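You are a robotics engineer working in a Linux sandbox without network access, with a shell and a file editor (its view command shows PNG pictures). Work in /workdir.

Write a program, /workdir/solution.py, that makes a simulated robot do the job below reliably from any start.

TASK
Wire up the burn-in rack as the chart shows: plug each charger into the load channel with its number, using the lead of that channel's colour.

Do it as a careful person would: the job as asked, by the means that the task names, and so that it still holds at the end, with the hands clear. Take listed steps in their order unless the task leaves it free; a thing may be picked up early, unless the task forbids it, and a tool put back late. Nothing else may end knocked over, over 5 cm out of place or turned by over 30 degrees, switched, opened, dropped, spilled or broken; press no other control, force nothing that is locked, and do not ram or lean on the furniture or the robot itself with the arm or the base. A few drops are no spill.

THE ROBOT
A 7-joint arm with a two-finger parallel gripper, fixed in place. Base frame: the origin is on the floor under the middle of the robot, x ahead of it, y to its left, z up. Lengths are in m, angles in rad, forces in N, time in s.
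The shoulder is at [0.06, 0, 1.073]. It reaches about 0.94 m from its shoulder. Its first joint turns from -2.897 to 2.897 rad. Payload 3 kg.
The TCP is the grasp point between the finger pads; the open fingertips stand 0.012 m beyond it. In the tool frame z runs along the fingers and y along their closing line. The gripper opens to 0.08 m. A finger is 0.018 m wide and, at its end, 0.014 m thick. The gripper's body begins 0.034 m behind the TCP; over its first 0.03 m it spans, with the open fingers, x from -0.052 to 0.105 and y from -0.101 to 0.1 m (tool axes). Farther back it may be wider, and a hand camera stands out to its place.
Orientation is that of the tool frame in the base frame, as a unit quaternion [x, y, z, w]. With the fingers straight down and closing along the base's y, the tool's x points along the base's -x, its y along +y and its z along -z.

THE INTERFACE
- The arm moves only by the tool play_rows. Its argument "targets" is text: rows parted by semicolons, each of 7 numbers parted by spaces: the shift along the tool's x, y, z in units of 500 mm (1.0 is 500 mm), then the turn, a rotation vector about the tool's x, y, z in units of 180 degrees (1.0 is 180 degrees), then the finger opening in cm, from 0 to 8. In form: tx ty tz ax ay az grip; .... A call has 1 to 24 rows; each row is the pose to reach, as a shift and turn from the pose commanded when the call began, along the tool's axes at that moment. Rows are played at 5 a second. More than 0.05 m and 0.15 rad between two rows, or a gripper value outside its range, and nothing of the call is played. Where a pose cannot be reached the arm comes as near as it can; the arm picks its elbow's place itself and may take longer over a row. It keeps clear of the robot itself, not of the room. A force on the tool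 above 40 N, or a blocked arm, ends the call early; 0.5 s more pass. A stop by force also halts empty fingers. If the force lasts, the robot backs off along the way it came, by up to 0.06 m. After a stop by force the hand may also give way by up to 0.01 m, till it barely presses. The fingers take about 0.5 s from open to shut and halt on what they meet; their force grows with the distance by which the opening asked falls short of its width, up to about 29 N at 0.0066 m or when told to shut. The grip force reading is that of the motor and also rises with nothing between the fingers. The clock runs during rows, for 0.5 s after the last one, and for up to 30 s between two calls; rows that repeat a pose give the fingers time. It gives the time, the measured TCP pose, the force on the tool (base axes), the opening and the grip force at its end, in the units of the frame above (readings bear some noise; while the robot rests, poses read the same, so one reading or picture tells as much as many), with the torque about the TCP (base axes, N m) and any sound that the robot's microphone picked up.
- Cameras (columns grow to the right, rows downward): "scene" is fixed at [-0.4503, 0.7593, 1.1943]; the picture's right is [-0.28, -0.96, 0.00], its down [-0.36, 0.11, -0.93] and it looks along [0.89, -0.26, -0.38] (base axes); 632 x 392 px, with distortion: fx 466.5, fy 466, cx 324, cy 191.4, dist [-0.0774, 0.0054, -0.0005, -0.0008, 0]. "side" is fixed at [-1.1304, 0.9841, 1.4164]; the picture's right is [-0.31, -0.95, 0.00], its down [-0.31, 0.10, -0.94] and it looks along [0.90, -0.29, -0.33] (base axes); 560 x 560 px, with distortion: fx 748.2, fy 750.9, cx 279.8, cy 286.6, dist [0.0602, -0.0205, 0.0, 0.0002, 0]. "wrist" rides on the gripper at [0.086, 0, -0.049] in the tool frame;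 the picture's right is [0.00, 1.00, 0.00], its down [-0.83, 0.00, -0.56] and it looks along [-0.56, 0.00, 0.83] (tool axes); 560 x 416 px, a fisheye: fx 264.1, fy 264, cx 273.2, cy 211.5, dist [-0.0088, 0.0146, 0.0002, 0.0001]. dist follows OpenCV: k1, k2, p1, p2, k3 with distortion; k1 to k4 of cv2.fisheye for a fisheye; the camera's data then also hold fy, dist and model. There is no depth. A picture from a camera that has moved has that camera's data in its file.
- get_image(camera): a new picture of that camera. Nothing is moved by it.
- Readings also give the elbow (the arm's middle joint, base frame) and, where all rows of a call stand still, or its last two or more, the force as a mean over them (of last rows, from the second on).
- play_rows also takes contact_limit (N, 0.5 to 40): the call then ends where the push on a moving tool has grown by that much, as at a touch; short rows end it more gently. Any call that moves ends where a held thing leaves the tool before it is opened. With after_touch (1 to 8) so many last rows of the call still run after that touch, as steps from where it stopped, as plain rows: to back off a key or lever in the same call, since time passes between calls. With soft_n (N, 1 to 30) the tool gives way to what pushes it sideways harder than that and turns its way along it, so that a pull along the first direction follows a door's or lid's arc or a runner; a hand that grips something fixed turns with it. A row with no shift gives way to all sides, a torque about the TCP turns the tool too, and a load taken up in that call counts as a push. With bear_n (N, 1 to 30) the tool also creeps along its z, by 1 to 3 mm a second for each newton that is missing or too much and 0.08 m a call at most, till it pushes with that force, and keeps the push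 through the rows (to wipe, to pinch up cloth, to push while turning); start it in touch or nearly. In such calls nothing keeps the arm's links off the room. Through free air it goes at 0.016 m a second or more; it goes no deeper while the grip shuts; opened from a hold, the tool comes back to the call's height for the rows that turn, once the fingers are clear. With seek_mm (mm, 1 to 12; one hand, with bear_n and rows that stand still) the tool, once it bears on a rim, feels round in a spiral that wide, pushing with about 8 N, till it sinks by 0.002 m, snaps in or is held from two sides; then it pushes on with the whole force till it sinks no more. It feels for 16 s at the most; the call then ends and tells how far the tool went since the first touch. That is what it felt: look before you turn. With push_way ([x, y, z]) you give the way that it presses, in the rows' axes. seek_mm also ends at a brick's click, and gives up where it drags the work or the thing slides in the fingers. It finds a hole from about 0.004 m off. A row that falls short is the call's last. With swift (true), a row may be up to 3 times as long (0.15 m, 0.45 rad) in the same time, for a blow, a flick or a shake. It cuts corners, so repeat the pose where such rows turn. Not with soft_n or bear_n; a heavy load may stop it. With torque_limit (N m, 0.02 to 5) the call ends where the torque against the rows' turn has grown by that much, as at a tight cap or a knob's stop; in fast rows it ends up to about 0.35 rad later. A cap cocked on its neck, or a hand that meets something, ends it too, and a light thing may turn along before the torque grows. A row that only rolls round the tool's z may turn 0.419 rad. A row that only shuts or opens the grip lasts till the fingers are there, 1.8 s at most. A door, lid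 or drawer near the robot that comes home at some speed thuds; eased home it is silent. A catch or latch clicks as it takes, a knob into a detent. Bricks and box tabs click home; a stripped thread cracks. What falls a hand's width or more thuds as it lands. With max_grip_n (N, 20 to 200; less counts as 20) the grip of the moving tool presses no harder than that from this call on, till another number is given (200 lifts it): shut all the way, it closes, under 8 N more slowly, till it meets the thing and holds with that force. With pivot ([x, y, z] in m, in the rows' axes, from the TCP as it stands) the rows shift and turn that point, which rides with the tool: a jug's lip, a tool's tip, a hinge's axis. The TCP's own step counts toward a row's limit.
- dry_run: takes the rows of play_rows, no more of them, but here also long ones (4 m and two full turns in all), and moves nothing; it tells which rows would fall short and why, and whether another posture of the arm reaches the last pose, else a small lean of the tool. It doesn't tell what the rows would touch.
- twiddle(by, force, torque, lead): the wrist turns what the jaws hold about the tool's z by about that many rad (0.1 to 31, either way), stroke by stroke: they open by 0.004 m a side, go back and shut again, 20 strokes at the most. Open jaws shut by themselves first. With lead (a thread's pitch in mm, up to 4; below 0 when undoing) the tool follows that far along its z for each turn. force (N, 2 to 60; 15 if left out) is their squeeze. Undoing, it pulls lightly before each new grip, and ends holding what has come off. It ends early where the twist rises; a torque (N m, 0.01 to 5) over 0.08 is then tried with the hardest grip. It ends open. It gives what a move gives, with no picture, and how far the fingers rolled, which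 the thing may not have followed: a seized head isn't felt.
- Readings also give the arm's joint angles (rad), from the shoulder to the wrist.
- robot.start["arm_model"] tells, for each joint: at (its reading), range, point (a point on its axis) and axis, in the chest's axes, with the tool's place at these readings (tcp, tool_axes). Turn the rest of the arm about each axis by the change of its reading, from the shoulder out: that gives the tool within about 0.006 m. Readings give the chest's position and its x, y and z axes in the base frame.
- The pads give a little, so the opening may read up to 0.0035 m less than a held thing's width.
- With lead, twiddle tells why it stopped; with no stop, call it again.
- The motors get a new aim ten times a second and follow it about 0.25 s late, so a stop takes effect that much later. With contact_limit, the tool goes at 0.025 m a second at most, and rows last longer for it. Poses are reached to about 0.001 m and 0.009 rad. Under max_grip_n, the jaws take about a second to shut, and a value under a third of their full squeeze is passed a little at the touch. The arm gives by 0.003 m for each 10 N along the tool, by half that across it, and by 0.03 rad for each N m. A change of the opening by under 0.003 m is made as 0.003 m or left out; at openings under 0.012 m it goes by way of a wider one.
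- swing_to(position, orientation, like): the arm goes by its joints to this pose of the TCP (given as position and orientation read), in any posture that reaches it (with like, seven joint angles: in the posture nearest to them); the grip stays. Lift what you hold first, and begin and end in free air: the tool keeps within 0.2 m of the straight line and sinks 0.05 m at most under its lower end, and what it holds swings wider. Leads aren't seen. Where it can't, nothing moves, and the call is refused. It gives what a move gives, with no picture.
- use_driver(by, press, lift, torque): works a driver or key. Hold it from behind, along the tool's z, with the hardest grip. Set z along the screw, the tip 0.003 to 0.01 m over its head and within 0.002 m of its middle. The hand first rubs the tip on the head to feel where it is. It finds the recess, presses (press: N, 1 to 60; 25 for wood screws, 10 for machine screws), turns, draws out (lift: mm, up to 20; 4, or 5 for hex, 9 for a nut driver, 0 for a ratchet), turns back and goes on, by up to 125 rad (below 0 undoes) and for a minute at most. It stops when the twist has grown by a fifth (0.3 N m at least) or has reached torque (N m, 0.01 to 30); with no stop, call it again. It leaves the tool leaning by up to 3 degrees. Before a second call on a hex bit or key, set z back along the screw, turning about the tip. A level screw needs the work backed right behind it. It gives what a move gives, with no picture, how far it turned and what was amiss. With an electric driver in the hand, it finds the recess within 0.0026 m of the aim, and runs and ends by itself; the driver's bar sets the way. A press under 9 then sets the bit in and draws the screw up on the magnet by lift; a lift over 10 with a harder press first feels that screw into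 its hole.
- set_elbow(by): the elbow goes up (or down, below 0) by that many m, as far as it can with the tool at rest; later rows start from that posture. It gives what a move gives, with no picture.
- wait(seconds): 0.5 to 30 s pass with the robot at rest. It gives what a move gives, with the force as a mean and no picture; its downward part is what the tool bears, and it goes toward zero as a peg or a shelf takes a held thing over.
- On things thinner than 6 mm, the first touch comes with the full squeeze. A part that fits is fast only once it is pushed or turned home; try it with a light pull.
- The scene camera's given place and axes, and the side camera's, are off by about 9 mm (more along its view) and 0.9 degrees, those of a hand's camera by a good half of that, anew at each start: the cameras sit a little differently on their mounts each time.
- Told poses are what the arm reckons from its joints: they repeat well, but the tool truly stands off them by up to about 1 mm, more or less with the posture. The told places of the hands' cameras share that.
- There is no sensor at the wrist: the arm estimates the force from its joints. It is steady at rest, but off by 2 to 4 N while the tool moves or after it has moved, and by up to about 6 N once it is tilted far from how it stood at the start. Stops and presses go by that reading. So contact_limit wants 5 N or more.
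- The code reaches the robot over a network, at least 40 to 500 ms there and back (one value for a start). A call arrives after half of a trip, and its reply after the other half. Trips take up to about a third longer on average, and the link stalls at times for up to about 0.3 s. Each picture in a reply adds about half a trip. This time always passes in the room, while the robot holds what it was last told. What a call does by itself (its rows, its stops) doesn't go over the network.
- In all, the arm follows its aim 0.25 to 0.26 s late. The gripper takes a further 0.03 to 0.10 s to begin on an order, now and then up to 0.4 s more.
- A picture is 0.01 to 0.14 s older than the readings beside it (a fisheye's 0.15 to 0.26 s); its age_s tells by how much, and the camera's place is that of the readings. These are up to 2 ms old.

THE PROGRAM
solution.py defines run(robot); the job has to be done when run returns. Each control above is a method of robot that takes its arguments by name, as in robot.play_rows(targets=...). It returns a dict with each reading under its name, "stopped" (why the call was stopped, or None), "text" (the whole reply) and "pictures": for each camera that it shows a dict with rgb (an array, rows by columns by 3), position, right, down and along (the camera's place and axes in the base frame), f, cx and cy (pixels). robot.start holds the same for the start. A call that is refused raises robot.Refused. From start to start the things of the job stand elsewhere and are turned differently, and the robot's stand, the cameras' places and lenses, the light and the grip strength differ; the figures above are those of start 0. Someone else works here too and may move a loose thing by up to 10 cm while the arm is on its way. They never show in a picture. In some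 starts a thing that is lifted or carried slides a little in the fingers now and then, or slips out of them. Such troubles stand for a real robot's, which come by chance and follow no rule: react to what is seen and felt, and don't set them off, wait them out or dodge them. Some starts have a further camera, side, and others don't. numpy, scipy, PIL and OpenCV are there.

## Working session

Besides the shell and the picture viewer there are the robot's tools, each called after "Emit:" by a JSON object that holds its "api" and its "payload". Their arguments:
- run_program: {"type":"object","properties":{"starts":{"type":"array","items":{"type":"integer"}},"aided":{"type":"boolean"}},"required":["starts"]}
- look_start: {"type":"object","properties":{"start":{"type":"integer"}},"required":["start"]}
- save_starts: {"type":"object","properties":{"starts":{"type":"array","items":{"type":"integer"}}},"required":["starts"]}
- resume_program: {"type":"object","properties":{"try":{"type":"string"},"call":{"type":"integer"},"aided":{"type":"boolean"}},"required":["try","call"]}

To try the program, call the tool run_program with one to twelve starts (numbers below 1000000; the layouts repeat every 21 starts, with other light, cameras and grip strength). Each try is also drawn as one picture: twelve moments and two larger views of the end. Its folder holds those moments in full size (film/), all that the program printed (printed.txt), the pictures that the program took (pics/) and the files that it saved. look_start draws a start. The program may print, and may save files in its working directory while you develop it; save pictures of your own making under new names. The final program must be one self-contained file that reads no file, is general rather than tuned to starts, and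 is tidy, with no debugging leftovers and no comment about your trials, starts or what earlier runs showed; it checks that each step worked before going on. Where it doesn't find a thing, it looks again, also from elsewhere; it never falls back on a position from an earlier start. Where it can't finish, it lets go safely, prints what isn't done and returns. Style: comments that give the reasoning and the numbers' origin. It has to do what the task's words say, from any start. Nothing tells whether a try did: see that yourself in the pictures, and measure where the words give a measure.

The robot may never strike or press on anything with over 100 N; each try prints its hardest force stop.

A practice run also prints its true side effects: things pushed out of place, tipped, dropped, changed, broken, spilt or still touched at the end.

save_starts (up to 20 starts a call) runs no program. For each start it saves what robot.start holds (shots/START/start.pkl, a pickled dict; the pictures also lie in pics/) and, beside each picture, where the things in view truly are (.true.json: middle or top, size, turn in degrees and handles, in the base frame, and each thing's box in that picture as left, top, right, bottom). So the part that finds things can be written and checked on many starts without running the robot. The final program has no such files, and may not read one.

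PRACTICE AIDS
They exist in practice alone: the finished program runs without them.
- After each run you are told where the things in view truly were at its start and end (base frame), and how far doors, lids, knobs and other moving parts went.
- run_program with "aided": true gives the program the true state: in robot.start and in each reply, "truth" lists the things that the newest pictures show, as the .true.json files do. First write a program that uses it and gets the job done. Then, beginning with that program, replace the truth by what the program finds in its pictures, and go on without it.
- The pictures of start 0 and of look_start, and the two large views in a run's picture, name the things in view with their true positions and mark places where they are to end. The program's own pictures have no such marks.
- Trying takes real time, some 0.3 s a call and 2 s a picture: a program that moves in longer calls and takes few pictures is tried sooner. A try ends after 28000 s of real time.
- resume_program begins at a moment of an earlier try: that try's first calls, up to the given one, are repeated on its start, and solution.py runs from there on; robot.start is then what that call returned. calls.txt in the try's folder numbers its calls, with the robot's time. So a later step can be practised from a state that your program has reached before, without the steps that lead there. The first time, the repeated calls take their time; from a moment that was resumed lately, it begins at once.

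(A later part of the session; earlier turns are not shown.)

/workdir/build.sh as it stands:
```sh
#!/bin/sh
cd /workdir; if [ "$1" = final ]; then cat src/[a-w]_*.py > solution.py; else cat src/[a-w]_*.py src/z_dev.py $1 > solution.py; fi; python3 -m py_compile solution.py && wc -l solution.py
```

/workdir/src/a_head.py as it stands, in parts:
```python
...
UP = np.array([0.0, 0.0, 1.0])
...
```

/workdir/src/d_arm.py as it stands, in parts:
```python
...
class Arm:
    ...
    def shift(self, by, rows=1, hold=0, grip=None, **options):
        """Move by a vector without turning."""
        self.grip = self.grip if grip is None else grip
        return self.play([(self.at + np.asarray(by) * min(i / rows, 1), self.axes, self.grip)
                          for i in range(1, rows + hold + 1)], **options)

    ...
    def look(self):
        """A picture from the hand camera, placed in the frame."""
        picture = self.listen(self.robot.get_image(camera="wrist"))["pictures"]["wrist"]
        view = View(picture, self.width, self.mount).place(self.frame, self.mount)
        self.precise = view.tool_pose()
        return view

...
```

```bash
cd /workdir; sed -n 1,290p src/h_job.py
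```

```text
# ---------------------------------------------------------------- the job

# At TRAVEL_H the fingertips pass over the wired cords; at HANG_H a whole lead hangs clear of the table.
TRAVEL_H, HOVER_H, HANG_H = 0.14, 0.085, 0.36
# What the opening may read on a flat plug, a barrel plug (flat-on to edge-on) and a cord; the pads give 0.9 mm.
HELD_WIDTH, CORD_WIDTH = ((0.0145, 0.0160), (0.0090, 0.0155)), (0.0007, 0.0040)
# HOME lies 1 mm short of a plug's stop, and a pinched cord holds a plug 1.5 mm or more off it.
HOME_GAP = 0.0004
# A step wires one lead or moves one aside; this allows for five more tries of each.
MOST_STEPS = 60


def in_loop(at, channel):
    """Whether a plug there would be hemmed in by this channel's cord, which ends as a loop 0.045 to
    either side of its socket and 0.085 out from the bank; the rest is room for the fingers."""
    return -0.075 < at[0] - CHANNEL_U[channel] < 0.06 and at[1] > -0.105


def nearest(sheets, at):
    """The sheet that was taken most nearly from above a point."""
    return min(sheets, key=lambda sheet: abs(sheet.eye[0] - at[0]))


class Job:
    """Which plugs are home, how often each lead has failed, and the steps that get the rest done."""

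    def __init__(self, arm, rack):
        self.arm, self.rack = arm, rack
        self.seated = np.zeros((8, 2), bool)
        self.setbacks = np.zeros(8, int)
        self.reasons = {}
        self.sheets, self.seized = [], []
        # The held plug: its middle in the tool frame, and the hand's tilt that makes it level.
        self.offset, self.level_tilt = np.zeros(3), 0.0

    # -------- places

    def mouth(self, channel, kind):
        """The middle of the port or socket, and the heading into it."""
        face, height = (self.rack.chargers, PORT_H) if kind == FLAT else (self.rack.bank, SOCKET_H)
        return face.out((CHANNEL_U[channel], 0, height)), face.yaw - np.pi / 2

    def port_stretch(self, channel, kind, tilt):
        """The arm's stretch with a plug held home at this tilt."""
        mouth, heading = self.mouth(channel, kind)
        return self.arm.stretch(mouth - level(heading) * HOME + UP * 0.01, heading, tilt)

    def hand_fits(self, grip):
        """Whether the hand keeps 4 mm off the rack and the seated barrel plugs. All of these stand on
        the table, so the way straight down is then clear as well."""
        points = grip.at + hand_outline(grip.opening) @ tool_axes(grip.heading, grip.tilt).T
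        barrels = [((u - 0.006, -0.045, 0), (u + 0.006, 0, 0.037)) for u in CHANNEL_U[self.seated[:, BARREL]]]
        boxes = np.array([*FIXTURES, UPRIGHT, *barrels])[:, :, None]
        return np.maximum(boxes[:, 0] - points, points - boxes[:, 1]).max(-1).min() > 0.004

    def best_grip(self, grips, to_insert=None):
        """The cheapest grip that the arm can take, and can also bring to the port of the plug to_insert."""
        arm, options = self.arm, []
        for grip in grips:
            tilt = grip.tilt - (to_insert.pitch if to_insert else 0)
            grip.heading = arm.unwound(grip.at, grip.heading)
            low, high = arm.heading_range(grip.at, WRIST_MARGIN)
            stretch = max(arm.stretch(*grip.station()),
                          self.port_stretch(to_insert.channel, to_insert.kind, tilt) if to_insert else 0)
            if low < grip.heading < high and stretch < FULL_STRETCH:
                # A little tilt keeps the palm off the rack; much of it leaves less of the pads on a plug.
                grip.cost += 2 * abs(tilt - 0.1) + 40 * max(stretch - EASY_STRETCH, 0)
                options.append(grip)
        return next((grip for grip in sorted(options, key=lambda grip: grip.cost) if self.hand_fits(grip)), None)

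    def crowding(self, channel, patches, lifted=True):
        """How crowded these patches of the table were at the last scan. The lead's own cord doesn't
        count, nor do its plugs if it is lifted whole."""
        maps = {sheet: sheet.clutter() for sheet in self.sheets}
        costs = []
        for patch in patches:
            sheet = nearest(self.sheets, patch.reshape(-1, 3).mean(0))
            below, own = sheet.lookup(maps[sheet], patch, 0), sheet.lookup(sheet.owners, patch, BARE) == channel
            costs.append(30 * ((below == LUMP) & ~(own & lifted)).mean() + 8 * ((below == CORD) & ~own).mean())
        return np.array(costs)

    def free_spot(self, plug):
        """A place near the plug where it can lie, pointing at the rack, with room for the fingers."""
        spots = plane(plug.at[0] + np.arange(-0.12, 0.121, 0.01), np.arange(-0.17, -0.055, 0.01), 0.005).reshape(-1, 3)
        spots = spots[(np.linalg.norm(spots - plug.at, axis=1) > 0.04) & (abs(spots[:, 0]) < 0.42)]
        room = plane(np.arange(-0.028, 0.028, 0.001), np.arange(-0.024, 0.024, 0.001), 0)
        costs = [10 * np.linalg.norm(spot - plug.at) + 5 * any(in_loop(spot + 0.02 * AHEAD, k) for k in range(8))
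                 + 100 * max(self.arm.stretch(spot + UP * 0.01, 0.0, 0.3) - EASY_STRETCH, 0) for spot in spots]
        return spots[(costs + self.crowding(plug.channel, (spot + room for spot in spots), lifted=False)).argmin()]

    def free_lane(self, channel):
        """The middle of the clearest lane for a lead, between the wired loops and the table's edge."""
        middles = plane(np.arange(-0.18, 0.181, 0.02), (-0.13, -0.16), 0).reshape(-1, 3)
        room = plane(np.arange(-0.05, 0.05, 0.002), np.arange(-0.03, 0.03, 0.002), 0)
        costs = sum(self.crowding(channel, (middle + (u, 0, 0) + room for middle in middles)) for u in (-0.12, 0, 0.12))
        return middles[(costs + abs(middles[:, 0])).argmin()]

    def free_landing(self, channel):
        """Where a hanging lead's barrel plug is best set down, and what speaks against it. The plug falls over
        away from its charger, 0.25 m off: its heading is about 3.45 in line with the channel, and a shift to
        the side adds its angle. The wrist has to be able to follow. After a setback the choice differs."""
        arm, shifts = self.arm, np.arange(-0.1, 0.061, 0.01)
        spots = plane(CHANNEL_U[channel] + shifts, -0.177, 0)
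        room = plane(np.arange(-0.03, 0.042, 0.001), np.arange(-0.035, 0.035, 0.001), 0)
        costs = 6 * abs(shifts + 0.02 - 0.05 * np.sin(2 * self.setbacks[channel]))
        for i, spot in enumerate(spots):
            heading = arm.unwound(spot, 3.45 + 4 * shifts[i])
            costs[i] += 3 * abs(heading - np.clip(heading, *arm.heading_range(spot, 0.5)))
        costs += self.crowding(channel, (spot + room for spot in spots))
        return spots[costs.argmin()], costs.min()

    # -------- looking

    def travel(self, at, heading=0.0, tilt=0.0):
        """Go up, across and down, so as not to sweep through cords."""
        arm = self.arm
        height = max(TRAVEL_H, min(arm.at[2], at[2]))
        stations = [(arm.at * (1, 1, 0) + UP * height, arm.heading, arm.tilt)] if arm.at[2] < height - 0.01 else []
        stations += [(at * (1, 1, 0) + UP * height, heading, tilt)] if at[2] < height else []
        if not arm.move(*stations, (at, heading, tilt), hold=2):
            raise Trouble("the hand was stopped on its way")

    def sheet_from(self, station, middle, reach):
        self.travel(*station)
        return Sheet(self.arm.look(), middle, reach)

    def loose(self, channel):
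        """The kinds of this lead's plugs that aren't home."""
        return tuple(kind for kind in (FLAT, BARREL) if not self.seated[channel, kind])

    def scan(self):
        """Look over the whole table. Gives the loose plugs, by choice from the views most nearly above them."""
        places = np.array([-0.33, -0.11, 0.11, 0.33]) * (1 if self.arm.at[0] < 0 else -1)
        # After a setback the places differ, so that a misleading view isn't repeated.
        places = places + 0.03 * np.sin(2 * self.setbacks.sum())
        self.arm.grip, found = 0.03, {}
        self.sheets = [self.sheet_from(self.arm.within_reach((u, -0.12, 0.17), 0.0, 0.0), np.array([u, 0]), (0.18, 0.3))
                       for u in places]
        for channel in np.flatnonzero(~self.seated.all(1)):
            costs = {plug: plug.misfit + 0.3 * abs(plug.at[0] - sheet.eye[0])
                     for sheet in self.sheets for plug in sheet.fits(channel, self.loose(channel))}
            found.update({(channel, kind): plug for kind, plug in best_pair(costs, costs.get).items()})
        return found

    def pick_out(self, sheet, channel, kind):
        """The plug on a close view, or None. A barrel plug on edge is as wide as a flat one, and the lead's
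        other end may not be in view to tell them apart: so the kind that is expected has an allowance."""
        fits = sheet.fits(channel, self.loose(channel))
        return best_pair(fits, lambda plug: plug.misfit - 0.04 * (plug.kind == kind)).get(kind)

    def look_for(self, channel, kind, near):
        """A view from beside the place; with the one from above it also shows the plug's height."""
        for side in (1, -1):
            u = near[0] - side * np.copysign(0.07, near[0]) * (-1) ** self.setbacks[channel]
            station = self.arm.within_reach((u, min(near[1] + 0.06, -0.06), 0.15), 0.0, 0.0)
            sheet = self.sheet_from(station, near, 0.15)
            plug = self.pick_out(sheet, channel, kind)
            if plug:
                return sheet, plug
        raise Trouble("its %s plug isn't in sight" % KINDS[kind])

    def look_down(self, grip):
        """A sheet from right above a grip, with the fingers far enough apart to show what is to be gripped."""
        self.arm.grip = 0.03
        return self.sheet_from(grip.station(HOVER_H - grip.at[2]), grip.at, 0.13)

    def look_at_ports(self, u):
        """From here the camera looks straight down on the sockets, and past the open fingers at the ports."""
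        arm = self.arm
        at, heading, tilt = arm.within_reach((u, 0.07, 0.16), 0.0, 0.0)
        if arm.at[2] < TRAVEL_H:  # the cord may have looped up round the fingers: leave it straight upward
            self.travel(arm.at * (1, 1, 0) + UP * 0.21, heading, arm.tilt)
            self.travel(*arm.within_reach(at + UP * 0.04, heading, tilt))
        arm.grip = 0.08
        self.travel(at, heading, tilt)
        view = arm.look()
        self.rack.follow(view)
        return view

    def gap(self, view, channel, kind):
        return standing_out(view, *self.mouth(channel, kind), channel, kind)

    # -------- handling

    def carry(self, *stations, **options):
        """Move, and check that the hand got there and hasn't shut on nothing."""
        if not self.arm.move(*stations, **options) or self.arm.width < CORD_WIDTH[0]:
            raise Trouble("the hand was stopped, or lost what it held")
        if np.linalg.norm(self.arm.at - stations[-1][0]) > 0.015:
            raise Trouble("the arm fell short")

    def settle(self, *stations):
        """The last station is played twice, which brings the error from 1 mm to 0.3 mm."""
        self.carry(*stations, step=0.02, hold=2)
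        self.carry(stations[-1], hold=2)

    def lower(self, station):
        """Go down to a station, the last 14 mm (more than a plug is high) gently. Gives the miss."""
        arm, (at, heading, tilt) = self.arm, station
        self.carry((at + UP * 0.014, heading, tilt), step=0.03, hold=1)
        free = arm.force[2]
        arm.move(station, step=0.002, hold=1, contact_limit=12)
        miss = np.linalg.norm(arm.at - at)
        if arm.force[2] - free > 5:  # the arm gives 0.3 mm per newton along the tool
            arm.shift(UP * (arm.force[2] - free - 2) * 0.0003)
        return miss

    def shut(self, widths):
        """Shut the fingers; their opening tells whether they have the right thing."""
        if not self.arm.shift(np.zeros(3), hold=2, grip=0.0) or not widths[0] < self.arm.width < widths[1]:
            raise Trouble("the fingers shut to %.4f m" % self.arm.width)

    def shut_on(self, grip, widths):
        """Go down to a grip and shut the fingers. A miss of more than a cord's thickness is an obstacle."""
        self.arm.grip = grip.opening
        # The estimate of the force can jump in free air, so a stop is given a second try.
        if all(self.lower(grip.station()) > 0.0035 for _ in range(2)):
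            raise Trouble("the fingers didn't get down")
        self.shut(widths)

    def note_hold(self, at, pitch=0.0):
        """Note where the plug that lay there sits in the fingers; sideways, they have centred it."""
        self.offset, self.level_tilt = (at - self.arm.at) @ self.arm.axes * (1, 0, 1), self.arm.tilt - pitch

    def release(self):
        """Open no wider than need be, for the neighbours' sake, and leave upward."""
        self.arm.shift(np.zeros(3), hold=2, grip=min(self.arm.width + 0.011, 0.03))
        self.arm.shift(UP * 0.06, rows=3)

    def take(self, channel, kind, near, to_insert=True):
        """Grip a loose plug. A flat one that can't be gripped as it lies is drawn to a better place first."""
        for _ in range(4):
            beside, plug = self.look_for(channel, kind, near)
            grip = self.best_grip(plug_grips(beside, plug), to_insert and plug)
            if grip:
                above = self.look_down(grip)
                now = self.pick_out(above, channel, kind)
                if not now or np.linalg.norm(now.at - plug.at) > 0.008:
                    near = (now or plug).at
                    continue
                plug = fit_plug([beside, above], now)
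                grip = self.best_grip(plug_grips(above, plug), to_insert and plug)
            if grip:
                self.shut_on(grip, HELD_WIDTH[kind])
                self.note_hold(plug.at, plug.pitch)
                return plug
            if kind == BARREL:
                break
            near = self.drag(beside, plug)
        raise Trouble("its %s plug can't be gripped" % KINDS[kind])

    def choose(self, grips_on, sheets):
        """The best of the grips that grips_on finds on these sheets, chosen again from right above it."""
        for closer in (True, False):
            grip = self.best_grip(grip for sheet in sheets for grip in grips_on(sheet))
            if not grip:
                raise Trouble("there is no room to grip its lead")
            sheets = [self.look_down(grip)] if closer else []
        return grip

    def drag(self, sheet, plug):
        """Draw a plug to a free spot by the cord behind it. Gives that spot."""
        def grips_on(seen):
            return cord_grips(seen, plug.channel, seen.trace(plug, 0.11)[4::2], [plug.at])

        grip = self.choose(grips_on, [sheet])
        self.shut_on(grip, CORD_WIDTH)
        spot = self.free_spot(plug)
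        goal = spot - AHEAD * np.linalg.norm((plug.at - grip.at)[:2])
        goal[1], goal[2] = max(goal[1], -0.21), grip.at[2]
        self.carry(grip.station(0.015), (goal + UP * 0.015, 0.0, grip.tilt), step=0.012)
        self.lower((goal + UP * CORD_THICK, 0.0, grip.tilt))
        self.release()
        return spot

    def seize(self, channel):
        """Grip a lead by whatever part can be had; by choice not where that was tried before."""
        def grips_on(sheet):
            for grip in lead_grips(sheet, channel):
                grip.cost += 10 * abs(grip.at[0] - sheet.middle[0])
                grip.cost += 4 * sum(np.linalg.norm(grip.at - at) < 0.015 for at in self.seized)
                yield grip

        grip = self.choose(grips_on, self.sheets)
        self.seized.append(grip.at)
        self.shut_on(grip, (CORD_WIDTH[0], grip.opening))
        self.note_hold(self.arm.at * (1, 1, 0) + UP * 0.005)

    def put_down(self, spot, heading):
        """Lay the held plug level on the table, or on a cord that may be there."""
```

```bash
cd /workdir; sed -n 290,530p src/h_job.py; cat src/z_dev.py; cat ed.py dev.py mkres.py brief.sh
```

```text
        """Lay the held plug level on the table, or on a cord that may be there."""
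        arm, tilt = self.arm, self.level_tilt
        at = spot * (1, 1, 0) + UP * 0.008 - tool_axes(heading, tilt) @ self.offset
        height = UP * max(arm.at[2], 0.04)
        self.carry((arm.at * (1, 1, 0) + height, arm.heading, arm.tilt), (at * (1, 1, 0) + height, heading, tilt),
                   step=0.015)
        self.lower((at, heading, tilt))
        self.release()

    def hang(self, over, heading):
        """Lift the held lead till it hangs free, and bring it over a point of the table."""
        arm, tilt = self.arm, self.level_tilt
        self.carry((arm.at + UP * 0.03, arm.heading, arm.tilt),
                   arm.within_reach((arm.at[0], -0.13, HANG_H), 0.0, tilt), step=0.025)
        self.carry(arm.within_reach((over[0], over[1], HANG_H), heading, tilt), step=0.025, hold=3)

    def lay_out(self, channel):
        """Lay the held lead along a free lane, to the left and to the right by turns. Untwisted like
        this, its cord also tips over a flat plug that stood on edge."""
        middle, heading = self.free_lane(channel), np.pi / 2 * (-1) ** self.setbacks[channel]
        self.hang(middle - 0.08 * level(heading), heading)
        at, heading, tilt = self.arm.within_reach(middle + 0.12 * level(heading) + UP * 0.04, heading, self.level_tilt)
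        self.carry((at, heading, tilt), step=0.015)
        self.put_down(at, heading)

    # -------- plugging

    def seat_grip(self, channel, kind):
        """The grip on a plug that sits in its port: 5 mm behind its middle, in case it isn't quite home."""
        mouth, heading = self.mouth(channel, kind)
        tilt = next((tilt for tilt in TILTS[1:] if self.port_stretch(channel, kind, tilt) < EASY_STRETCH), TILTS[-1])
        return Grip(mouth - level(heading) * (HOME + 0.005), heading, tilt, WIDTH[kind] + 0.014, mouth[2] - 0.004, 0)

    def brushing(self, again):
        """The way to a socket, from the poised place. Cords hang down the bank's face and would be pinched
        under the plug's shoulder: the lead's own up to 0.04 left of its charger, the next one's a pitch
        further right. So the plug comes down between the two and brushes the nearer one aside. If it has
        to come again, it sweeps the whole channel, closer to the face and from either side by turns."""
        if again:
            start, end = np.array([-0.028, 0.024]) * (-1) ** again
            return [(start, -0.015, 0.07), (start, -0.008, 0), (start, 0.001, 0), (end, 0.001, 0)]
        between = np.clip(self.rack.chargers.origin[0] + 0.01, -0.02, 0.024)
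        return [(between, -0.015, 0.07), (between, -0.004, 0), (np.copysign(0.016, -between), -0.001, 0)]

    def push_home(self, channel, kind, lead_in):
        """Bring the held plug before its port and push it in. True if it snapped home, and is let go."""
        arm, (mouth, heading) = self.arm, self.mouth(channel, kind)
        way, tilt = level(heading), self.level_tilt
        poised = (mouth - way * POISED - tool_axes(heading, tilt) @ self.offset, heading, tilt)
        self.settle(*((poised[0] + by, heading, tilt) for by in lead_in), poised)
        push = Push(arm, mouth, heading)
        push.straight(POISED - HOME)
        if not push.home and (push.seek(4) or push.seek(8)):
            push.rock()
        push.ease()
        self.seated[channel, kind] = push.home
        if push.home:
            self.release()
        else:
            self.draw_out()
        return self.seated[channel, kind]

    def draw_out(self):
        """Draw the held plug straight back from its port, and up over the neighbours' cords."""
        arm = self.arm
        self.carry((arm.at - level(arm.heading) * 0.025, arm.heading, arm.tilt), step=0.003)
        self.carry((arm.at - AHEAD * 0.02 + UP * 0.03, 0.0, arm.tilt), step=0.015)

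    def grip_seated(self, channel, kind):
        """Grip a plug in its port. If the fingers find none there, it counts as loose again."""
        grip, (mouth, heading) = self.seat_grip(channel, kind), self.mouth(channel, kind)
        self.arm.grip = grip.opening
        self.travel(*grip.station(0.045))
        try:
            self.shut_on(grip, HELD_WIDTH[kind])
        except Trouble:
            self.seated[channel, kind] = self.arm.width > WIDTH[kind] - 0.003
            self.release()
            raise
        self.note_hold(mouth - level(heading) * HOME)

    def unplug(self, channel, kind):
        self.grip_seated(channel, kind)
        self.seated[channel, kind] = False
        self.draw_out()

    def press(self, channel, kind, gap):
        """Push a plug that stands out by this gap the rest of the way."""
        self.grip_seated(channel, kind)
        push = Push(self.arm, *self.mouth(channel, kind))
        push.straight(gap + 0.001)
        push.ease()
        self.release()

    def inspect(self):
        """Look along the rack, two channels at a time. A plug that stands out is pressed home, and one
        that isn't there counts as loose again."""
        self.arm.sounds.clear()
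        for pair in np.arange(8).reshape(4, 2):
            view = self.look_at_ports(CHANNEL_U[pair].mean())
            for channel, kind in itertools.product(pair, (FLAT, BARREL)):
                gap = self.gap(view, channel, kind)
                if self.seated[channel, kind] and gap > (HOME_GAP if kind == FLAT else 2 * HOME_GAP):
                    with contextlib.suppress(Trouble):
                        self.press(channel, kind, min(gap, METAL))

    def plug_flat(self, channel):
        """The lead, held by its flat plug, is set down along its channel: the barrel plug lands near the
        table's edge, pointing away from the bank, with the cord over the bank behind it."""
        (u, face, _), tilt = self.mouth(channel, FLAT)[0], self.level_tilt
        landing, _ = self.free_landing(channel)
        self.hang(landing + AHEAD * 0.037, 0.0)
        self.carry((landing + (0, 0.057, 0.26), 0.0, tilt), ((u, face - 0.065, 0.13), 0.0, tilt), step=0.02)
        if not self.push_home(channel, FLAT, [(0, -0.012, 0)]):
            self.lay_out(channel)
            raise Trouble("its flat plug didn't go in")
        self.plug_barrel(channel, landing)

    def plug_barrel(self, channel, near):
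        """The plug is turned round well above the table, so that the cord falls into a loop."""
        arm, plug = self.arm, self.take(channel, BARREL, near)
        above, heading = np.array([CHANNEL_U[channel], -0.06, 0.11]), arm.heading
        self.carry((arm.at + UP * 0.02, heading, arm.tilt), (above - AHEAD * 0.06, heading, self.level_tilt),
                   step=0.025)
        for attempt in range(3):
            self.carry((above, 0.0, self.level_tilt), hold=2)
            self.rack.follow(arm.look())
            if not self.push_home(channel, BARREL, self.brushing(attempt + self.setbacks[channel])):
                self.carry((above, 0.0, self.level_tilt), step=0.015)
                self.put_down(plug.at + AHEAD * 0.02, heading)
                raise Trouble("its barrel plug didn't go in")
            # A plug snaps 3.5 mm short of home, so it can do so with a cord pinched under it.
            if attempt == 2 or self.gap(self.look_at_ports(above[0]), channel, BARREL) < HOME_GAP * (1 + 2 * attempt):
                break
            self.unplug(channel, BARREL)

    # -------- the steps, and their order

    def wire(self, channel, near):
        """Both ends of a lead whose flat plug lies near this place."""
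        self.take(channel, FLAT, near)
        self.plug_flat(channel)

    def move_aside(self, channel, near):
        """For a flat plug that lies where another lead's cord is going to end up."""
        self.put_down(self.free_spot(self.take(channel, FLAT, near, to_insert=False)), 0.0)

    def rehang(self, channel):
        """For a barrel plug that can't be had where it lies: start the lead again from its flat plug."""
        self.setbacks[channel] += 1
        self.unplug(channel, FLAT)
        self.plug_flat(channel)

    def lay_anew(self, channel):
        """For a flat plug that can't be had where it lies: lift the lead by any part and lay it out."""
        self.setbacks[channel] += 1
        if self.seated[channel, BARREL]:
            self.unplug(channel, BARREL)
        else:
            self.seize(channel)
        self.lay_out(channel)

    def awkwardness(self, plug, plugs):
        """What speaks against taking this flat plug now: cords across its lead, no room to grip it, or none
        to set its barrel plug down."""
        sheet, crossed = nearest(self.sheets, plug.at), set()
        for end in (plugs.get((plug.channel, kind)) for kind in (FLAT, BARREL)):
            trail = sheet.trace(end, 0.135) if end else []
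            owners = [int(sheet.lookup(sheet.owners, at, BARE)) for at, _ in trail]
            crossed |= {owner for owner in owners if owner < BARE and owner != plug.channel}
        grip = self.best_grip(plug_grips(sheet, plug), plug)
        return 12 * len(crossed) + (grip.cost if grip else 6) + 2 * self.free_landing(plug.channel)[1]

    def next_step(self):
        """The next step, its channel and what else it needs. A lead that is begun or was dropped lies
        across the others' way and comes first, unless it keeps failing; each third try starts it anew."""
        plugs = self.scan()
        left = np.flatnonzero(~self.seated.all(1))
        left = left[self.setbacks[left] // 4 == min(self.setbacks[left] // 4)]
        flats = {}
        for channel in left:
            anew, flat, barrel = self.setbacks[channel] % 3 == 2, *(plugs.get((channel, k)) for k in (FLAT, BARREL))
            if self.seated[channel, FLAT]:
                return (self.plug_barrel, channel, barrel.at) if barrel and not anew else (self.rehang, channel)
            if flat and not anew and not self.seated[channel, BARREL]:
                flats[channel] = flat
            elif self.setbacks[channel]:
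                return self.lay_anew, channel
        if not flats:  # the fingers may have hidden the flat plug: look again near the lead's other end
            barrel = plugs.get((left[0], BARREL))
            return (self.wire, left[0], barrel.at) if barrel else (self.lay_anew, left[0])
        costs = {channel: self.awkwardness(plug, plugs) for channel, plug in flats.items()}
        in_way = {k: [other for other in flats if other != k and in_loop(flats[other].at, k)] for k in flats}
        channel = min(flats, key=lambda k: costs[k] + sum(5 + costs[other] for other in in_way[k]))
        if in_way[channel]:
            channel = min(in_way[channel], key=costs.get)
            return self.move_aside, channel, flats[channel].at
        return self.wire, channel, flats[channel].at

    def let_go(self):
        """Open the hand after a step has failed; what it holds in the air is set down first."""
        arm = self.arm
        if arm.grip == 0 and arm.width > CORD_WIDTH[0] and arm.at[2] > 0.06:
            with contextlib.suppress(Trouble, arm.robot.Refused):
                self.put_down(np.array([np.clip(arm.at[0], -0.3, 0.3), -0.12, 0]), arm.heading)
        self.release()

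    def work(self):
        """Take steps till all is wired and inspected. A pop may mean that a plug has been pulled out."""
        for _ in range(MOST_STEPS):
            channel = None
            try:
                self.arm.unwind()
                if self.seated.all() or "pop" in self.arm.sounds:
                    self.inspect()
                if self.seated.all():
                    break
                step, channel, *details = self.next_step()
                step(channel, *details)
            except (Trouble, self.arm.robot.Refused) as trouble:
                if channel is not None:
                    self.setbacks[channel] += 1
                    self.reasons[channel] = trouble
                self.let_go()
        self.arm.move((self.arm.at + UP * 0.05, self.arm.heading, self.arm.tilt), (OVERVIEW, 0.0, 0.0))


def run(robot):
    arm = Arm(robot)
    try:
        job = Job(arm, survey(arm))
    except (Trouble, robot.Refused) as trouble:
        print("Nothing is wired: %s." % trouble)
        return
    job.work()
    for channel in np.flatnonzero(~job.seated.all(1)):
        print("Channel %d (%s) isn't wired: %s." % (channel + 1, COLOURS[channel],
                                                  job.reasons.get(channel, "no tries were left")))




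import pickle, builtins, time
LOG = open('log.txt', 'w')
def fmt(x):
    if isinstance(x, np.ndarray): return np.round(x, 4).tolist()
    if isinstance(x, (float, np.floating)): return round(float(x), 4)
    if isinstance(x, np.integer): return int(x)
    if isinstance(x, Plug): return 'P(%s %s %s h%.2f p%.2f r%.2f m%.2f)' % (COLOURS[x.channel], KINDS[x.kind], fmt(x.at), x.heading, x.pitch, x.roll, x.misfit)
    if isinstance(x, Grip): return 'G(%s h%.2f t%.2f o%.4f f%.4f c%.2f)' % (fmt(x.at), x.heading, x.tilt, x.opening, x.floor, x.cost)
    if isinstance(x, (Sheet, View)): return 'S'
    if isinstance(x, (tuple, list)): return [fmt(y) for y in x]
    if isinstance(x, dict): return {str(fmt(k)): fmt(v) for k, v in x.items()}
    if hasattr(x, '__next__') or callable(x): return '-'
    return x
RACK = [None]; DEPTH = [0]; ARM = [None]; COUNT = [0]; TRUTH = [None]; CALLS = [0]
def log(*a):
    builtins.print('  ' * DEPTH[0], *[fmt(x) for x in a], file=LOG, flush=True)
def look(self):
    r = self.listen(self.robot.get_image(camera="wrist")); CALLS[0] += 1
    view = View(r["pictures"]["wrist"], self.width, self.mount).place(self.frame, self.mount)
    self.precise = view.tool_pose(); ARM[0] = self
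    pic = dict(view.picture); pic['rgb'] = None
    pic['rgb'] = cv2.imencode('.png', view.rgb)[1]
    pickle.dump(dict(picture=pic, width=self.width, frame=(*self.frame.origin, self.frame.yaw), chargers=tuple(RACK[0].values[10:14]) if RACK[0] else (0,0.1,0,np.pi/2), mount=self.mount, truth=r.get('truth'), at=self.at, time=self.reading['time']), open('w%03d.pkl' % COUNT[0], 'wb'))
    view.index = COUNT[0]; TRUTH[0] = r.get('truth'); log('look w%03d' % COUNT[0], self.at, 't', self.reading['time'])
    COUNT[0] += 1
    return view
Arm.look = look
SKIP = ('time','position','orientation','wrist_force','mean force','ft_torque','grip_width','finger_force','joint angles','elbow','chest position','chest axes',"joints allow a turn about the tool's z of")
_play = Arm.play
def play(self, poses, **o):
    r = _play(self, poses, **o); CALLS[0] += 1
    ex = [l[:170] for l in self.reading['text'].split('\n') if l.split(':')[0] not in SKIP]
    log('#%d' % CALLS[0], 't%.0f' % self.reading['time'], len(poses), 'at', (self.at * 1000).round(1), 'miss %.1f' % (1000 * np.linalg.norm(self.at - poses[-1][0])), 'h%.2f t%.2f q7 %.2f' % (self.heading, self.tilt, self.reading['joint angles'][6]), 'F', self.force.round(1), 'w', self.width, {k: v for k, v in o.items() if k != 'push_way'} or '', 'Q', np.round(self.reading['joint angles'][:6], 2), *ex)
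    return r
Arm.play = play
EVENTS = []
_note = Arm.note
def note(self, r):
    import inspect as I
    _note(self, r)
    if I.stack()[1].function == 'swing': CALLS[0] += 1; EVENTS.append('swing'); log('SWING', self.at, np.round(r['joint angles'], 2), r['stopped'], r['text'][-200:].replace('\n', ' | '))
Arm.note = note
_pinit = Push.__init__
def pinit(self, arm, mouth, heading):
    if getattr(arm, 'truthful', None) is None: arm.truthful = 'truth' in arm.robot.start
    if arm.truthful:
        arm.shift(np.zeros(3)); arm.look(); log('POISED', COUNT[0] - 1, JOB[0].offset, JOB[0].level_tilt)
    _pinit(self, arm, mouth, heading)
Push.__init__ = pinit
_fe = Rack.fit_edges
def fe(self, views, spread):
    r = _fe(self, views, spread); log('edges', np.median(r[0]) if len(r[0]) else 9, len(r[1]), (r[0] < 0.6).sum(), 'bank', self.values[14:] - (0, 0, 0, np.pi / 2)); return r
Rack.fit_edges = fe
JOB = [None]; _jinit = Job.__init__
def jinit(self, *a): JOB[0] = self; _jinit(self, *a)
Job.__init__ = jinit
def traced(cls, name, result=True):
    f = getattr(cls, name)
    def g(self, *a, **k):
        log('>', name, *[x for x in a if not isinstance(x, dict)], k or ''); DEPTH[0] += 1
        try: r = f(self, *a, **k)
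        except Trouble as t:
            DEPTH[0] -= 1
            if not hasattr(t, 'told'): t.told = 1; log('! TROUBLE', name, t); EVENTS.append('[#%d %s: %s]' % (CALLS[0], name, t))
            raise
        if name in 'drag move_aside rehang lay_anew press unplug'.split(): EVENTS.append(name)
        DEPTH[0] -= 1
        if r is not None and result: log('<', name, r)
        if name == 'take' and TRUTH[0]:
            for t in TRUTH[0]:
                if t['name'] == '%s %s plug' % (COLOURS[r.channel], KINDS[r.kind]):
                    log('  TRUE err', ((r.at - self.arm.frame.into(t['centre'])) @ r.axes.T * 1000).round(1), 'pitch', r.pitch, np.radians(90 - t['tilt']), 'offset', self.offset)
        return r
    setattr(cls, name, g)
for n in 'free_landing free_spot free_lane scan look_for shut_on take seize choose gap press drag put_down push_home plug_flat plug_barrel move_aside let_go inspect rehang lay_anew lay_out unplug wire'.split():
    if hasattr(Job, n): traced(Job, n)
_survey = survey
def survey(arm):
    RACK[0] = _survey(arm); log('rack', RACK[0].values); return RACK[0]
_run = run
def run(robot):
    t = time.time()
    try: _run(robot)
    finally: builtins.print('sim %.0f real %.0f cpu %.0f' % (ARM[0].reading['time'], time.time() - t, time.process_time()), *EVENTS)
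def sub(f,a,b,n=1):
    s=open(f).read(); assert s.count(a)>=1,(f,a); open(f,'w').write(s.replace(a,b,n))
def between(f,a,b,new):
    s=open(f).read(); i=s.index(a); j=s.index(b,i); open(f,'w').write(s[:i]+new+s[j:])
J='src/h_job.py'
import numpy as np, cv2, pickle, glob, os, sys, time
os.chdir('/workdir')
for f in sorted(glob.glob('src/[a-w]_*.py')): exec(compile(open(f).read(), f, 'exec'))
from mont import mont
Sheet.plugs=lambda s,c,k=(0,1): best_pair(s.fits(c,k))
def loadv(f, frame=None, mount=None):
    d = pickle.load(open(f, 'rb')); p = d['picture']; p['rgb'] = cv2.imdecode(p['rgb'], 1)
    v = View(p, d['width'], d['mount'] if mount is None else mount); v.frame = frame or Frame(*d['frame']); v.mount = d['mount'] if mount is None else mount
    v.place(v.frame, v.mount); v.truth = d['truth']; v.meta = d; v.name = f; v.index=int(f[-7:-4]); return v
def log(*a): print(*[np.round(x, 4).tolist() if isinstance(x, np.ndarray) else round(float(x), 4) if isinstance(x, (float, np.floating)) else x for x in a])

def rundir(s): return sorted(glob.glob(f'runs/01[234]_start{s}'))[-1]
def views(s): return [loadv(f) for f in sorted(glob.glob(rundir(s)+'/w*.pkl'))[-9:]]
def ortho(V,res=0.0015,ur=(-0.52,0.5),nr=(-0.3,0.03),h=0.003):
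    G=plane(np.arange(*ur,res),np.arange(nr[1],nr[0],-res),h); out=np.zeros(G.shape,np.uint8); best=np.full(G.shape[:2],9.)
    for v in V:
        im,seen=v.sample(G); d=np.linalg.norm(G-v.at,axis=-1)**2/v.at[2]; m=seen&(d<best); out[m]=im[m]; best[m]=d[m]
    return out[:,:,::-1].copy()
import json
PAL=np.uint8([(40,40,220),(0,220,240),(60,180,40),(230,90,30),(0,130,255),(255,255,255),(200,40,150),(0,0,0),(150,150,150),(90,70,70)])
def draw(sh,plugs=(),sc=1):
    im=PAL[sh.owners]
    for p in plugs:
        q=sh.cells(p.at+np.array([[-1,-1],[1,-1],[1.6,0],[1,1],[-1,1]])*(BODY_HALF,WIDTH[p.kind]/2)@p.axes[:2])
        cv2.polylines(im,[np.rint(q).astype(np.int32)],True,(255,255,0) if p.kind==0 else (255,0,255),1)
        cv2.putText(im,'',(0,0),0,.3,(0,0,0))
    return im[::-1].copy()
def truths(s,fr):
    tr=json.load(open(glob.glob(f'shots/{s}/pics/*scene*.true.json')[0]))['things']; out={}
    for t in tr:
        w=t['name'].split()
        if w[-1]=='plug':
            h=np.radians(t['yaw']+90)-fr.yaw; out[COLOURS.index(w[0]),KINDS.index(w[1])]=(fr.into(t['centre']),h)
    return out
import re
def scans_of(d):
    L=open(d+'/log.txt').read().split('\n'); out=[]
    for i,l in enumerate(L):
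        if '> scan' in l:
            nx=[x for x in L[i+1:i+20] if x.startswith(' >')]
            out.append(([int(m.group(1)) for x in L[i:i+14] for m in [re.search(r'look w(\d+)',x)] if m][:4],nx[0][3:16] if nx else '',[int(re.search(r'push_home (\d) (\d)',L[a]).group(1))*2+int(re.search(r'push_home (\d) (\d)',L[a]).group(2)) for a in range(i) if '> push_home' in L[a] and next((x for x in L[a+1:] if 'push_home' in x),'').strip()=='< push_home True']))
    return out
class FakeRobot:
    Refused=KeyError
    def __init__(s,k): s.start=pickle.load(open(f'shots/{k%21}/start.pkl','rb'))
def job_at(d,k):
    w,nx,done=scans_of(d)[k]; V=[loadv(f'{d}/w{i:03d}.pkl') for i in w]; m=V[0].meta
    arm=Arm(FakeRobot(int(d.split('start')[1]))); arm.frame=V[0].frame; arm.mount=m['mount']
    rack=Rack(arm.frame); rack.adopt(np.array([*m['mount'],*m['frame'],*m['chargers'][:4],0,0,0,np.pi/2])); job=Job(arm,rack)
    job.seated.reshape(-1)[done]=True
    it=iter(V)
    def sheet_from(station,middle,reach):
        v=next(it); return Sheet(v,np.array([v.meta['at'][0],0]),reach)
    job.sheet_from=sheet_from; job.V=V; job.did=nx
    return job
# mkres.py rundir body.py : builds solution.py that restores the survey of that run and then runs body
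import sys,pickle,glob,subprocess,numpy as np,re
d=pickle.load(open(sorted(glob.glob(sys.argv[1]+'/w*.pkl'))[-1],'rb'))
s=int(sys.argv[1].split('start')[1])
st=pickle.load(open(f'shots/{s%21}/start.pkl','rb'))
ch=d.get('chargers',(0,0.1,0,np.pi/2))
open('/tmp/x_res.py','w').write(f'''
def run(robot):
    robot.start.setdefault('arm_model', {dict(range=st['arm_model']['range'],point=st['arm_model']['point'])!r})
    robot.start.setdefault('chest position', {st['chest position']!r})
    arm = Arm(robot); ARM[0] = arm
    rack = Rack(Frame(*{[float(x) for x in d['frame']]})); rack.adopt(np.array({[float(x) for x in (*d['mount'],*d['frame'],*ch,0,0,0,np.pi/2)]}))
    arm.frame, arm.mount = rack.frame, rack.mount
    job = Job(arm, rack); RACK[0] = rack
    arm.grip = 0.0 if arm.reading['finger_force'] > 10 else arm.width
'''+''.join('    '+l for l in open(sys.argv[2])))
subprocess.run(['./build.sh','/tmp/x_res.py'])
#!/bin/sh
# brief.sh dir from to : the log without the moves that went as planned
sed -n "${2:-1},${3:-9999}p" $1/log.txt | grep -nE "[<>!] |stopped|heard|SWING" | grep -vE "> (take|look_for|free_|choose|scan|shut_on|gap)|< (scan|free|look_for)|TRUE" | sed -e 's/ Q \[[^]]*\]//' -e 's/stopped in row \([0-9]*\): the force on the tool changed.*/TOUCH\1/' -e 's/the tool went since.*first touch//' | cut -c1-${W:-150}
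```

```bash
cd /workdir; cat /tmp/b.py; ls runs/036_start96; cut -c1-220 runs/036_start96/log.txt; cat mid.py; python3 mid.py runs/036_start96 0 1 2 3 4 5
```

```text
arm.look(); robot.get_image(camera='scene')
arm.shift(np.zeros(3), hold=2, grip=0.0135); arm.look(); robot.get_image(camera='scene')
arm.shift(UP*0.02, rows=1,hold=2); arm.look()
arm.shift(UP*0.04, rows=2,hold=2); arm.look()
arm.shift(UP*0.06, rows=3,hold=2); arm.look()
arm.shift(UP*0.1, rows=3,hold=2); arm.look()
calls.txt
film
film.png
log.txt
pics
printed.txt
solution.py
w000.pkl
w001.pkl
w002.pkl
w003.pkl
w004.pkl
w005.pkl
 look w000 [0.1195, -0.1291, 0.029] t 840.8
 #2 t843 3 at [119.9, -130.4, 29.1] miss 1.3 h-1.57 t0.11 q7 1.94 F [1.7, -1.1, 0.8] w 0.0135  Q [1.15, 0.43, -0.15, 2.44, -0.15, 0.29]
 look w001 [0.1201, -0.13, 0.029] t 842.9
 #4 t845 3 at [120.2, -130.0, 48.7] miss 0.3 h-1.57 t0.11 q7 1.90 F [0.1, -2.3, -1.7] w 0.0135  Q [1.2, 0.38, -0.19, 2.46, -0.11, 0.34]
 look w002 [0.1204, -0.1301, 0.0487] t 844.9
 #6 t847 4 at [120.2, -129.4, 88.3] miss 0.8 h-1.57 t0.11 q7 1.90 F [0.8, -2.2, -2.0] w 0.0135  Q [1.21, 0.26, -0.21, 2.48, -0.12, 0.43]
 look w003 [0.1204, -0.129, 0.0882] t 846.8
 #8 t849 5 at [119.8, -129.9, 148.3] miss 1.0 h-1.57 t0.11 q7 1.91 F [0.2, -1.2, -2.6] w 0.0135  Q [1.21, 0.1, -0.21, 2.48, -0.15, 0.58]
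 look w004 [0.1198, -0.1297, 0.1483] t 848.8
 #10 t851 5 at [120.2, -129.4, 248.7] miss 0.7 h-1.57 t0.11 q7 1.90 F [1.1, -2.0, -1.6] w 0.0135  Q [1.2, -0.1, -0.19, 2.41, -0.16, 0.86]
 look w005 [0.1203, -0.1292, 0.2486] t 850.9
# mid.py dir idx... : the middle of hand pictures
exec(open('dev.py').read())
ims=[]
for a in sys.argv[1:]:
    if a.startswith('runs'): d=a; continue
    v=loadv(f'{d}/w{int(a):03d}.pkl'); im=cv2.resize(v.rgb[::-1,::-1,::-1][0:270,140:440],None,fx=1.2,fy=1.2,interpolation=cv2.INTER_CUBIC)
    cv2.putText(im,d[-8:]+' '+a,(3,15),0,.5,(0,255,255),1); ims.append(im)
mont(ims,min(4,len(ims)),'v/a.png')
```

View /workdir/v/a.png

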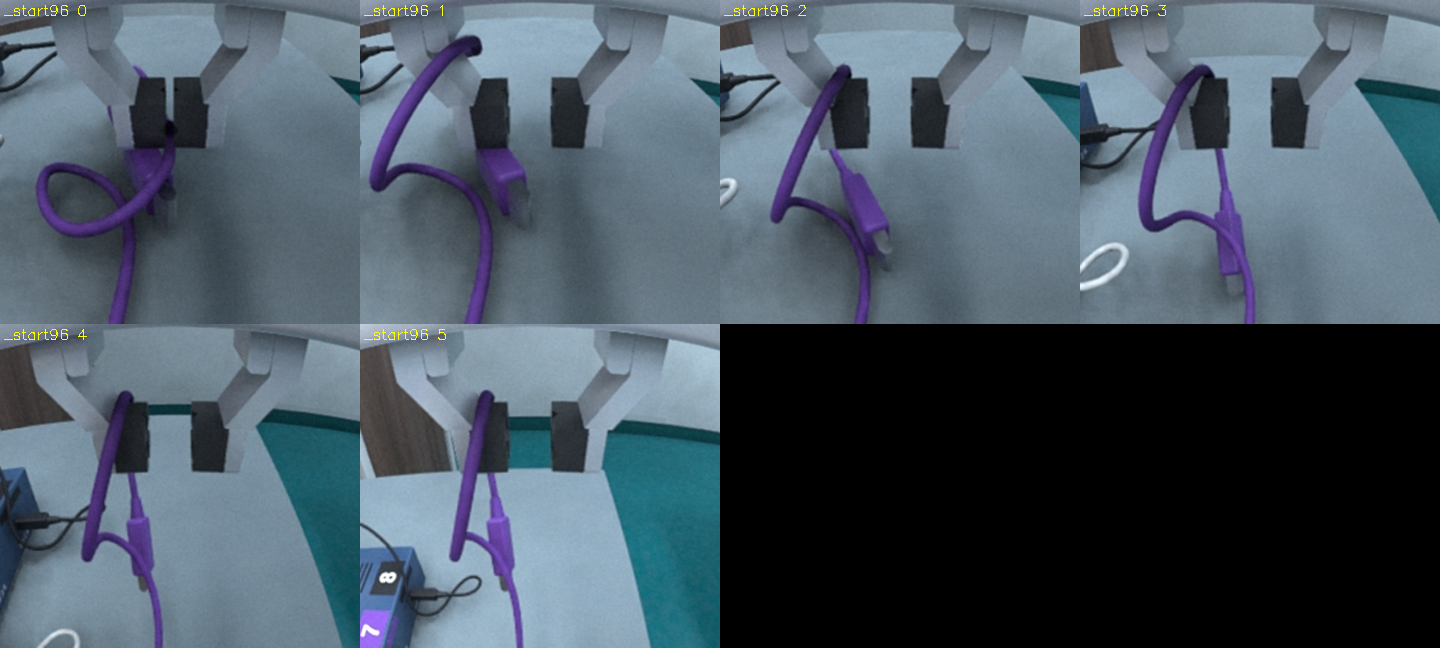

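```bash
cd /workdir; cat > /tmp/b.py <<'E'
arm.shift(UP*0.03, rows=2,hold=2); arm.look()
arm.shift(np.zeros(3), hold=2, grip=0.03); arm.look()
arm.shift(UP*0.06, rows=3,hold=2); arm.look()
arm.shift(UP*0.1, rows=3,hold=2); arm.look()
E
python3 mkres.py runs/032_start96 /tmp/b.py
```

```text
1659 solution.py
```

Emit:
{"api": "resume_program", "payload": {"try": "032_start96", "call": 429}}

```text
start 96: the program ran to its end; ended at 849 s after 8 calls; force stops 0; side effects: none; picture: runs/037_start96/film.png
truly, at the start (base frame, m): red lead middle [0.176, 0.523, 0.742]; red flat plug middle [0.203, 0.612, 0.745], turned -29.0 degrees; red barrel plug middle [0.238, 0.593, 0.745], turned -29.0 degrees; yellow lead middle [0.018, 0.636, 0.742]; yellow flat plug middle [0.043, 0.726, 0.745], turned -28.0 degrees; yellow barrel plug middle [0.078, 0.708, 0.745], turned -28.0 degrees; green lead middle [0.283, 0.422, 0.742]; green flat plug middle [0.333, 0.502, 0.745], turned -45.0 degrees; green barrel plug middle [0.362, 0.474, 0.745], turned -45.0 degrees; blue lead middle [0.115, 0.563, 0.742]; blue flat plug middle [0.129, 0.655, 0.745], turned -20.0 degrees; blue barrel plug middle [0.166, 0.641, 0.745], turned -20.0 degrees; orange lead middle [0.356, 0.254, 0.742]; orange flat plug middle [0.432, 0.31, 0.745], turned -66.0 degrees; orange barrel plug middle [0.448, 0.273, 0.745], turned -66.0 degrees; white lead middle [0.236, 0.464, 0.742]
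truly, at the end (base frame, m): red lead middle [0.168, 0.706, 0.79]; red flat plug middle [0.256, 0.761, 0.852], turned -45.0 degrees; red barrel plug middle [0.164, 0.709, 0.771], turned -45.0 degrees; yellow lead middle [0.214, 0.659, 0.788]; yellow flat plug middle [0.299, 0.717, 0.852], turned -45.0 degrees; yellow barrel plug middle [0.209, 0.666, 0.772], turned -45.0 degrees; green lead middle [0.266, 0.6, 0.784]; green flat plug middle [0.343, 0.674, 0.852], turned -45.0 degrees; green barrel plug middle [0.253, 0.622, 0.772], turned 15.0 degrees; blue lead middle [0.303, 0.574, 0.787]; blue flat plug middle [0.387, 0.63, 0.852], turned -45.0 degrees; blue barrel plug middle [0.297, 0.579, 0.772], turned -45.0 degrees; orange lead middle [0.347, 0.527, 0.789]; orange flat plug middle [0.431, 0.586, 0.852], turned -45.0 degrees; orange barrel plug middle [0.341, 0.535, 0.773], turned -45.0 degrees; white lead middle [0.389, 0.485, 0.788]
```

```bash
cd /workdir; python3 mid.py runs/037_start96 0 1 2 3; cat > /tmp/b.py <<'E'
arm.shift(np.zeros(3), hold=2, grip=0.0135)
arm.shift(UP*0.04, rows=2,hold=2); arm.look()
arm.shift(np.zeros(3), hold=2, grip=0.08); arm.look()
arm.shift(UP*0.06, rows=3,hold=2); arm.look()
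arm.shift(UP*0.06, rows=3,hold=2); arm.look()
E
python3 mkres.py runs/032_start96 /tmp/b.py
```

```text
1660 solution.py
```

View /workdir/v/a.png

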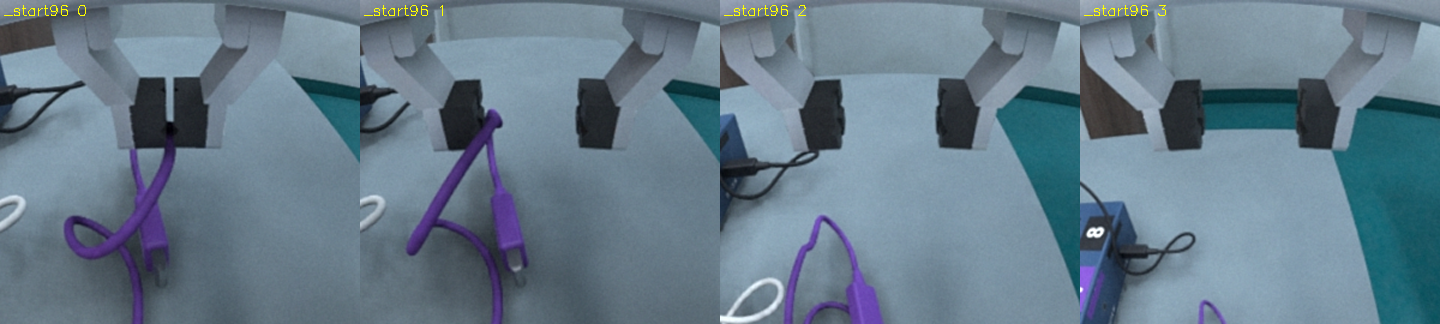

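Emit:
{"api": "resume_program", "payload": {"try": "032_start96", "call": 429}}

```text
start 96: the program ran to its end; ended at 850 s after 9 calls; force stops 0; side effects: bi purple lead is still touched; picture: runs/038_start96/film.png
truly, at the start (base frame, m): red lead middle [0.176, 0.523, 0.742]; red flat plug middle [0.203, 0.612, 0.745], turned -29.0 degrees; red barrel plug middle [0.238, 0.593, 0.745], turned -29.0 degrees; yellow lead middle [0.018, 0.636, 0.742]; yellow flat plug middle [0.043, 0.726, 0.745], turned -28.0 degrees; yellow barrel plug middle [0.078, 0.708, 0.745], turned -28.0 degrees; green lead middle [0.283, 0.422, 0.742]; green flat plug middle [0.333, 0.502, 0.745], turned -45.0 degrees; green barrel plug middle [0.362, 0.474, 0.745], turned -45.0 degrees; blue lead middle [0.115, 0.563, 0.742]; blue flat plug middle [0.129, 0.655, 0.745], turned -20.0 degrees; blue barrel plug middle [0.166, 0.641, 0.745], turned -20.0 degrees; orange lead middle [0.356, 0.254, 0.742]; orange flat plug middle [0.432, 0.31, 0.745], turned -66.0 degrees; orange barrel plug middle [0.448, 0.273, 0.745], turned -66.0 degrees; white lead middle [0.236, 0.464, 0.742]
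truly, at the end (base frame, m): red lead middle [0.168, 0.706, 0.79]; red flat plug middle [0.256, 0.761, 0.852], turned -45.0 degrees; red barrel plug middle [0.164, 0.709, 0.771], turned -45.0 degrees; yellow lead middle [0.214, 0.659, 0.788]; yellow flat plug middle [0.299, 0.717, 0.852], turned -45.0 degrees; yellow barrel plug middle [0.209, 0.666, 0.772], turned -45.0 degrees; green lead middle [0.266, 0.6, 0.784]; green flat plug middle [0.343, 0.674, 0.852], turned -45.0 degrees; green barrel plug middle [0.253, 0.622, 0.772], turned 15.0 degrees; blue lead middle [0.303, 0.574, 0.787]; blue flat plug middle [0.387, 0.63, 0.852], turned -45.0 degrees; blue barrel plug middle [0.297, 0.579, 0.772], turned -45.0 degrees; orange lead middle [0.347, 0.527, 0.789]; orange flat plug middle [0.431, 0.586, 0.852], turned -45.0 degrees; orange barrel plug middle [0.341, 0.535, 0.773], turned -45.0 degrees; white lead middle [0.389, 0.485, 0.788]
```

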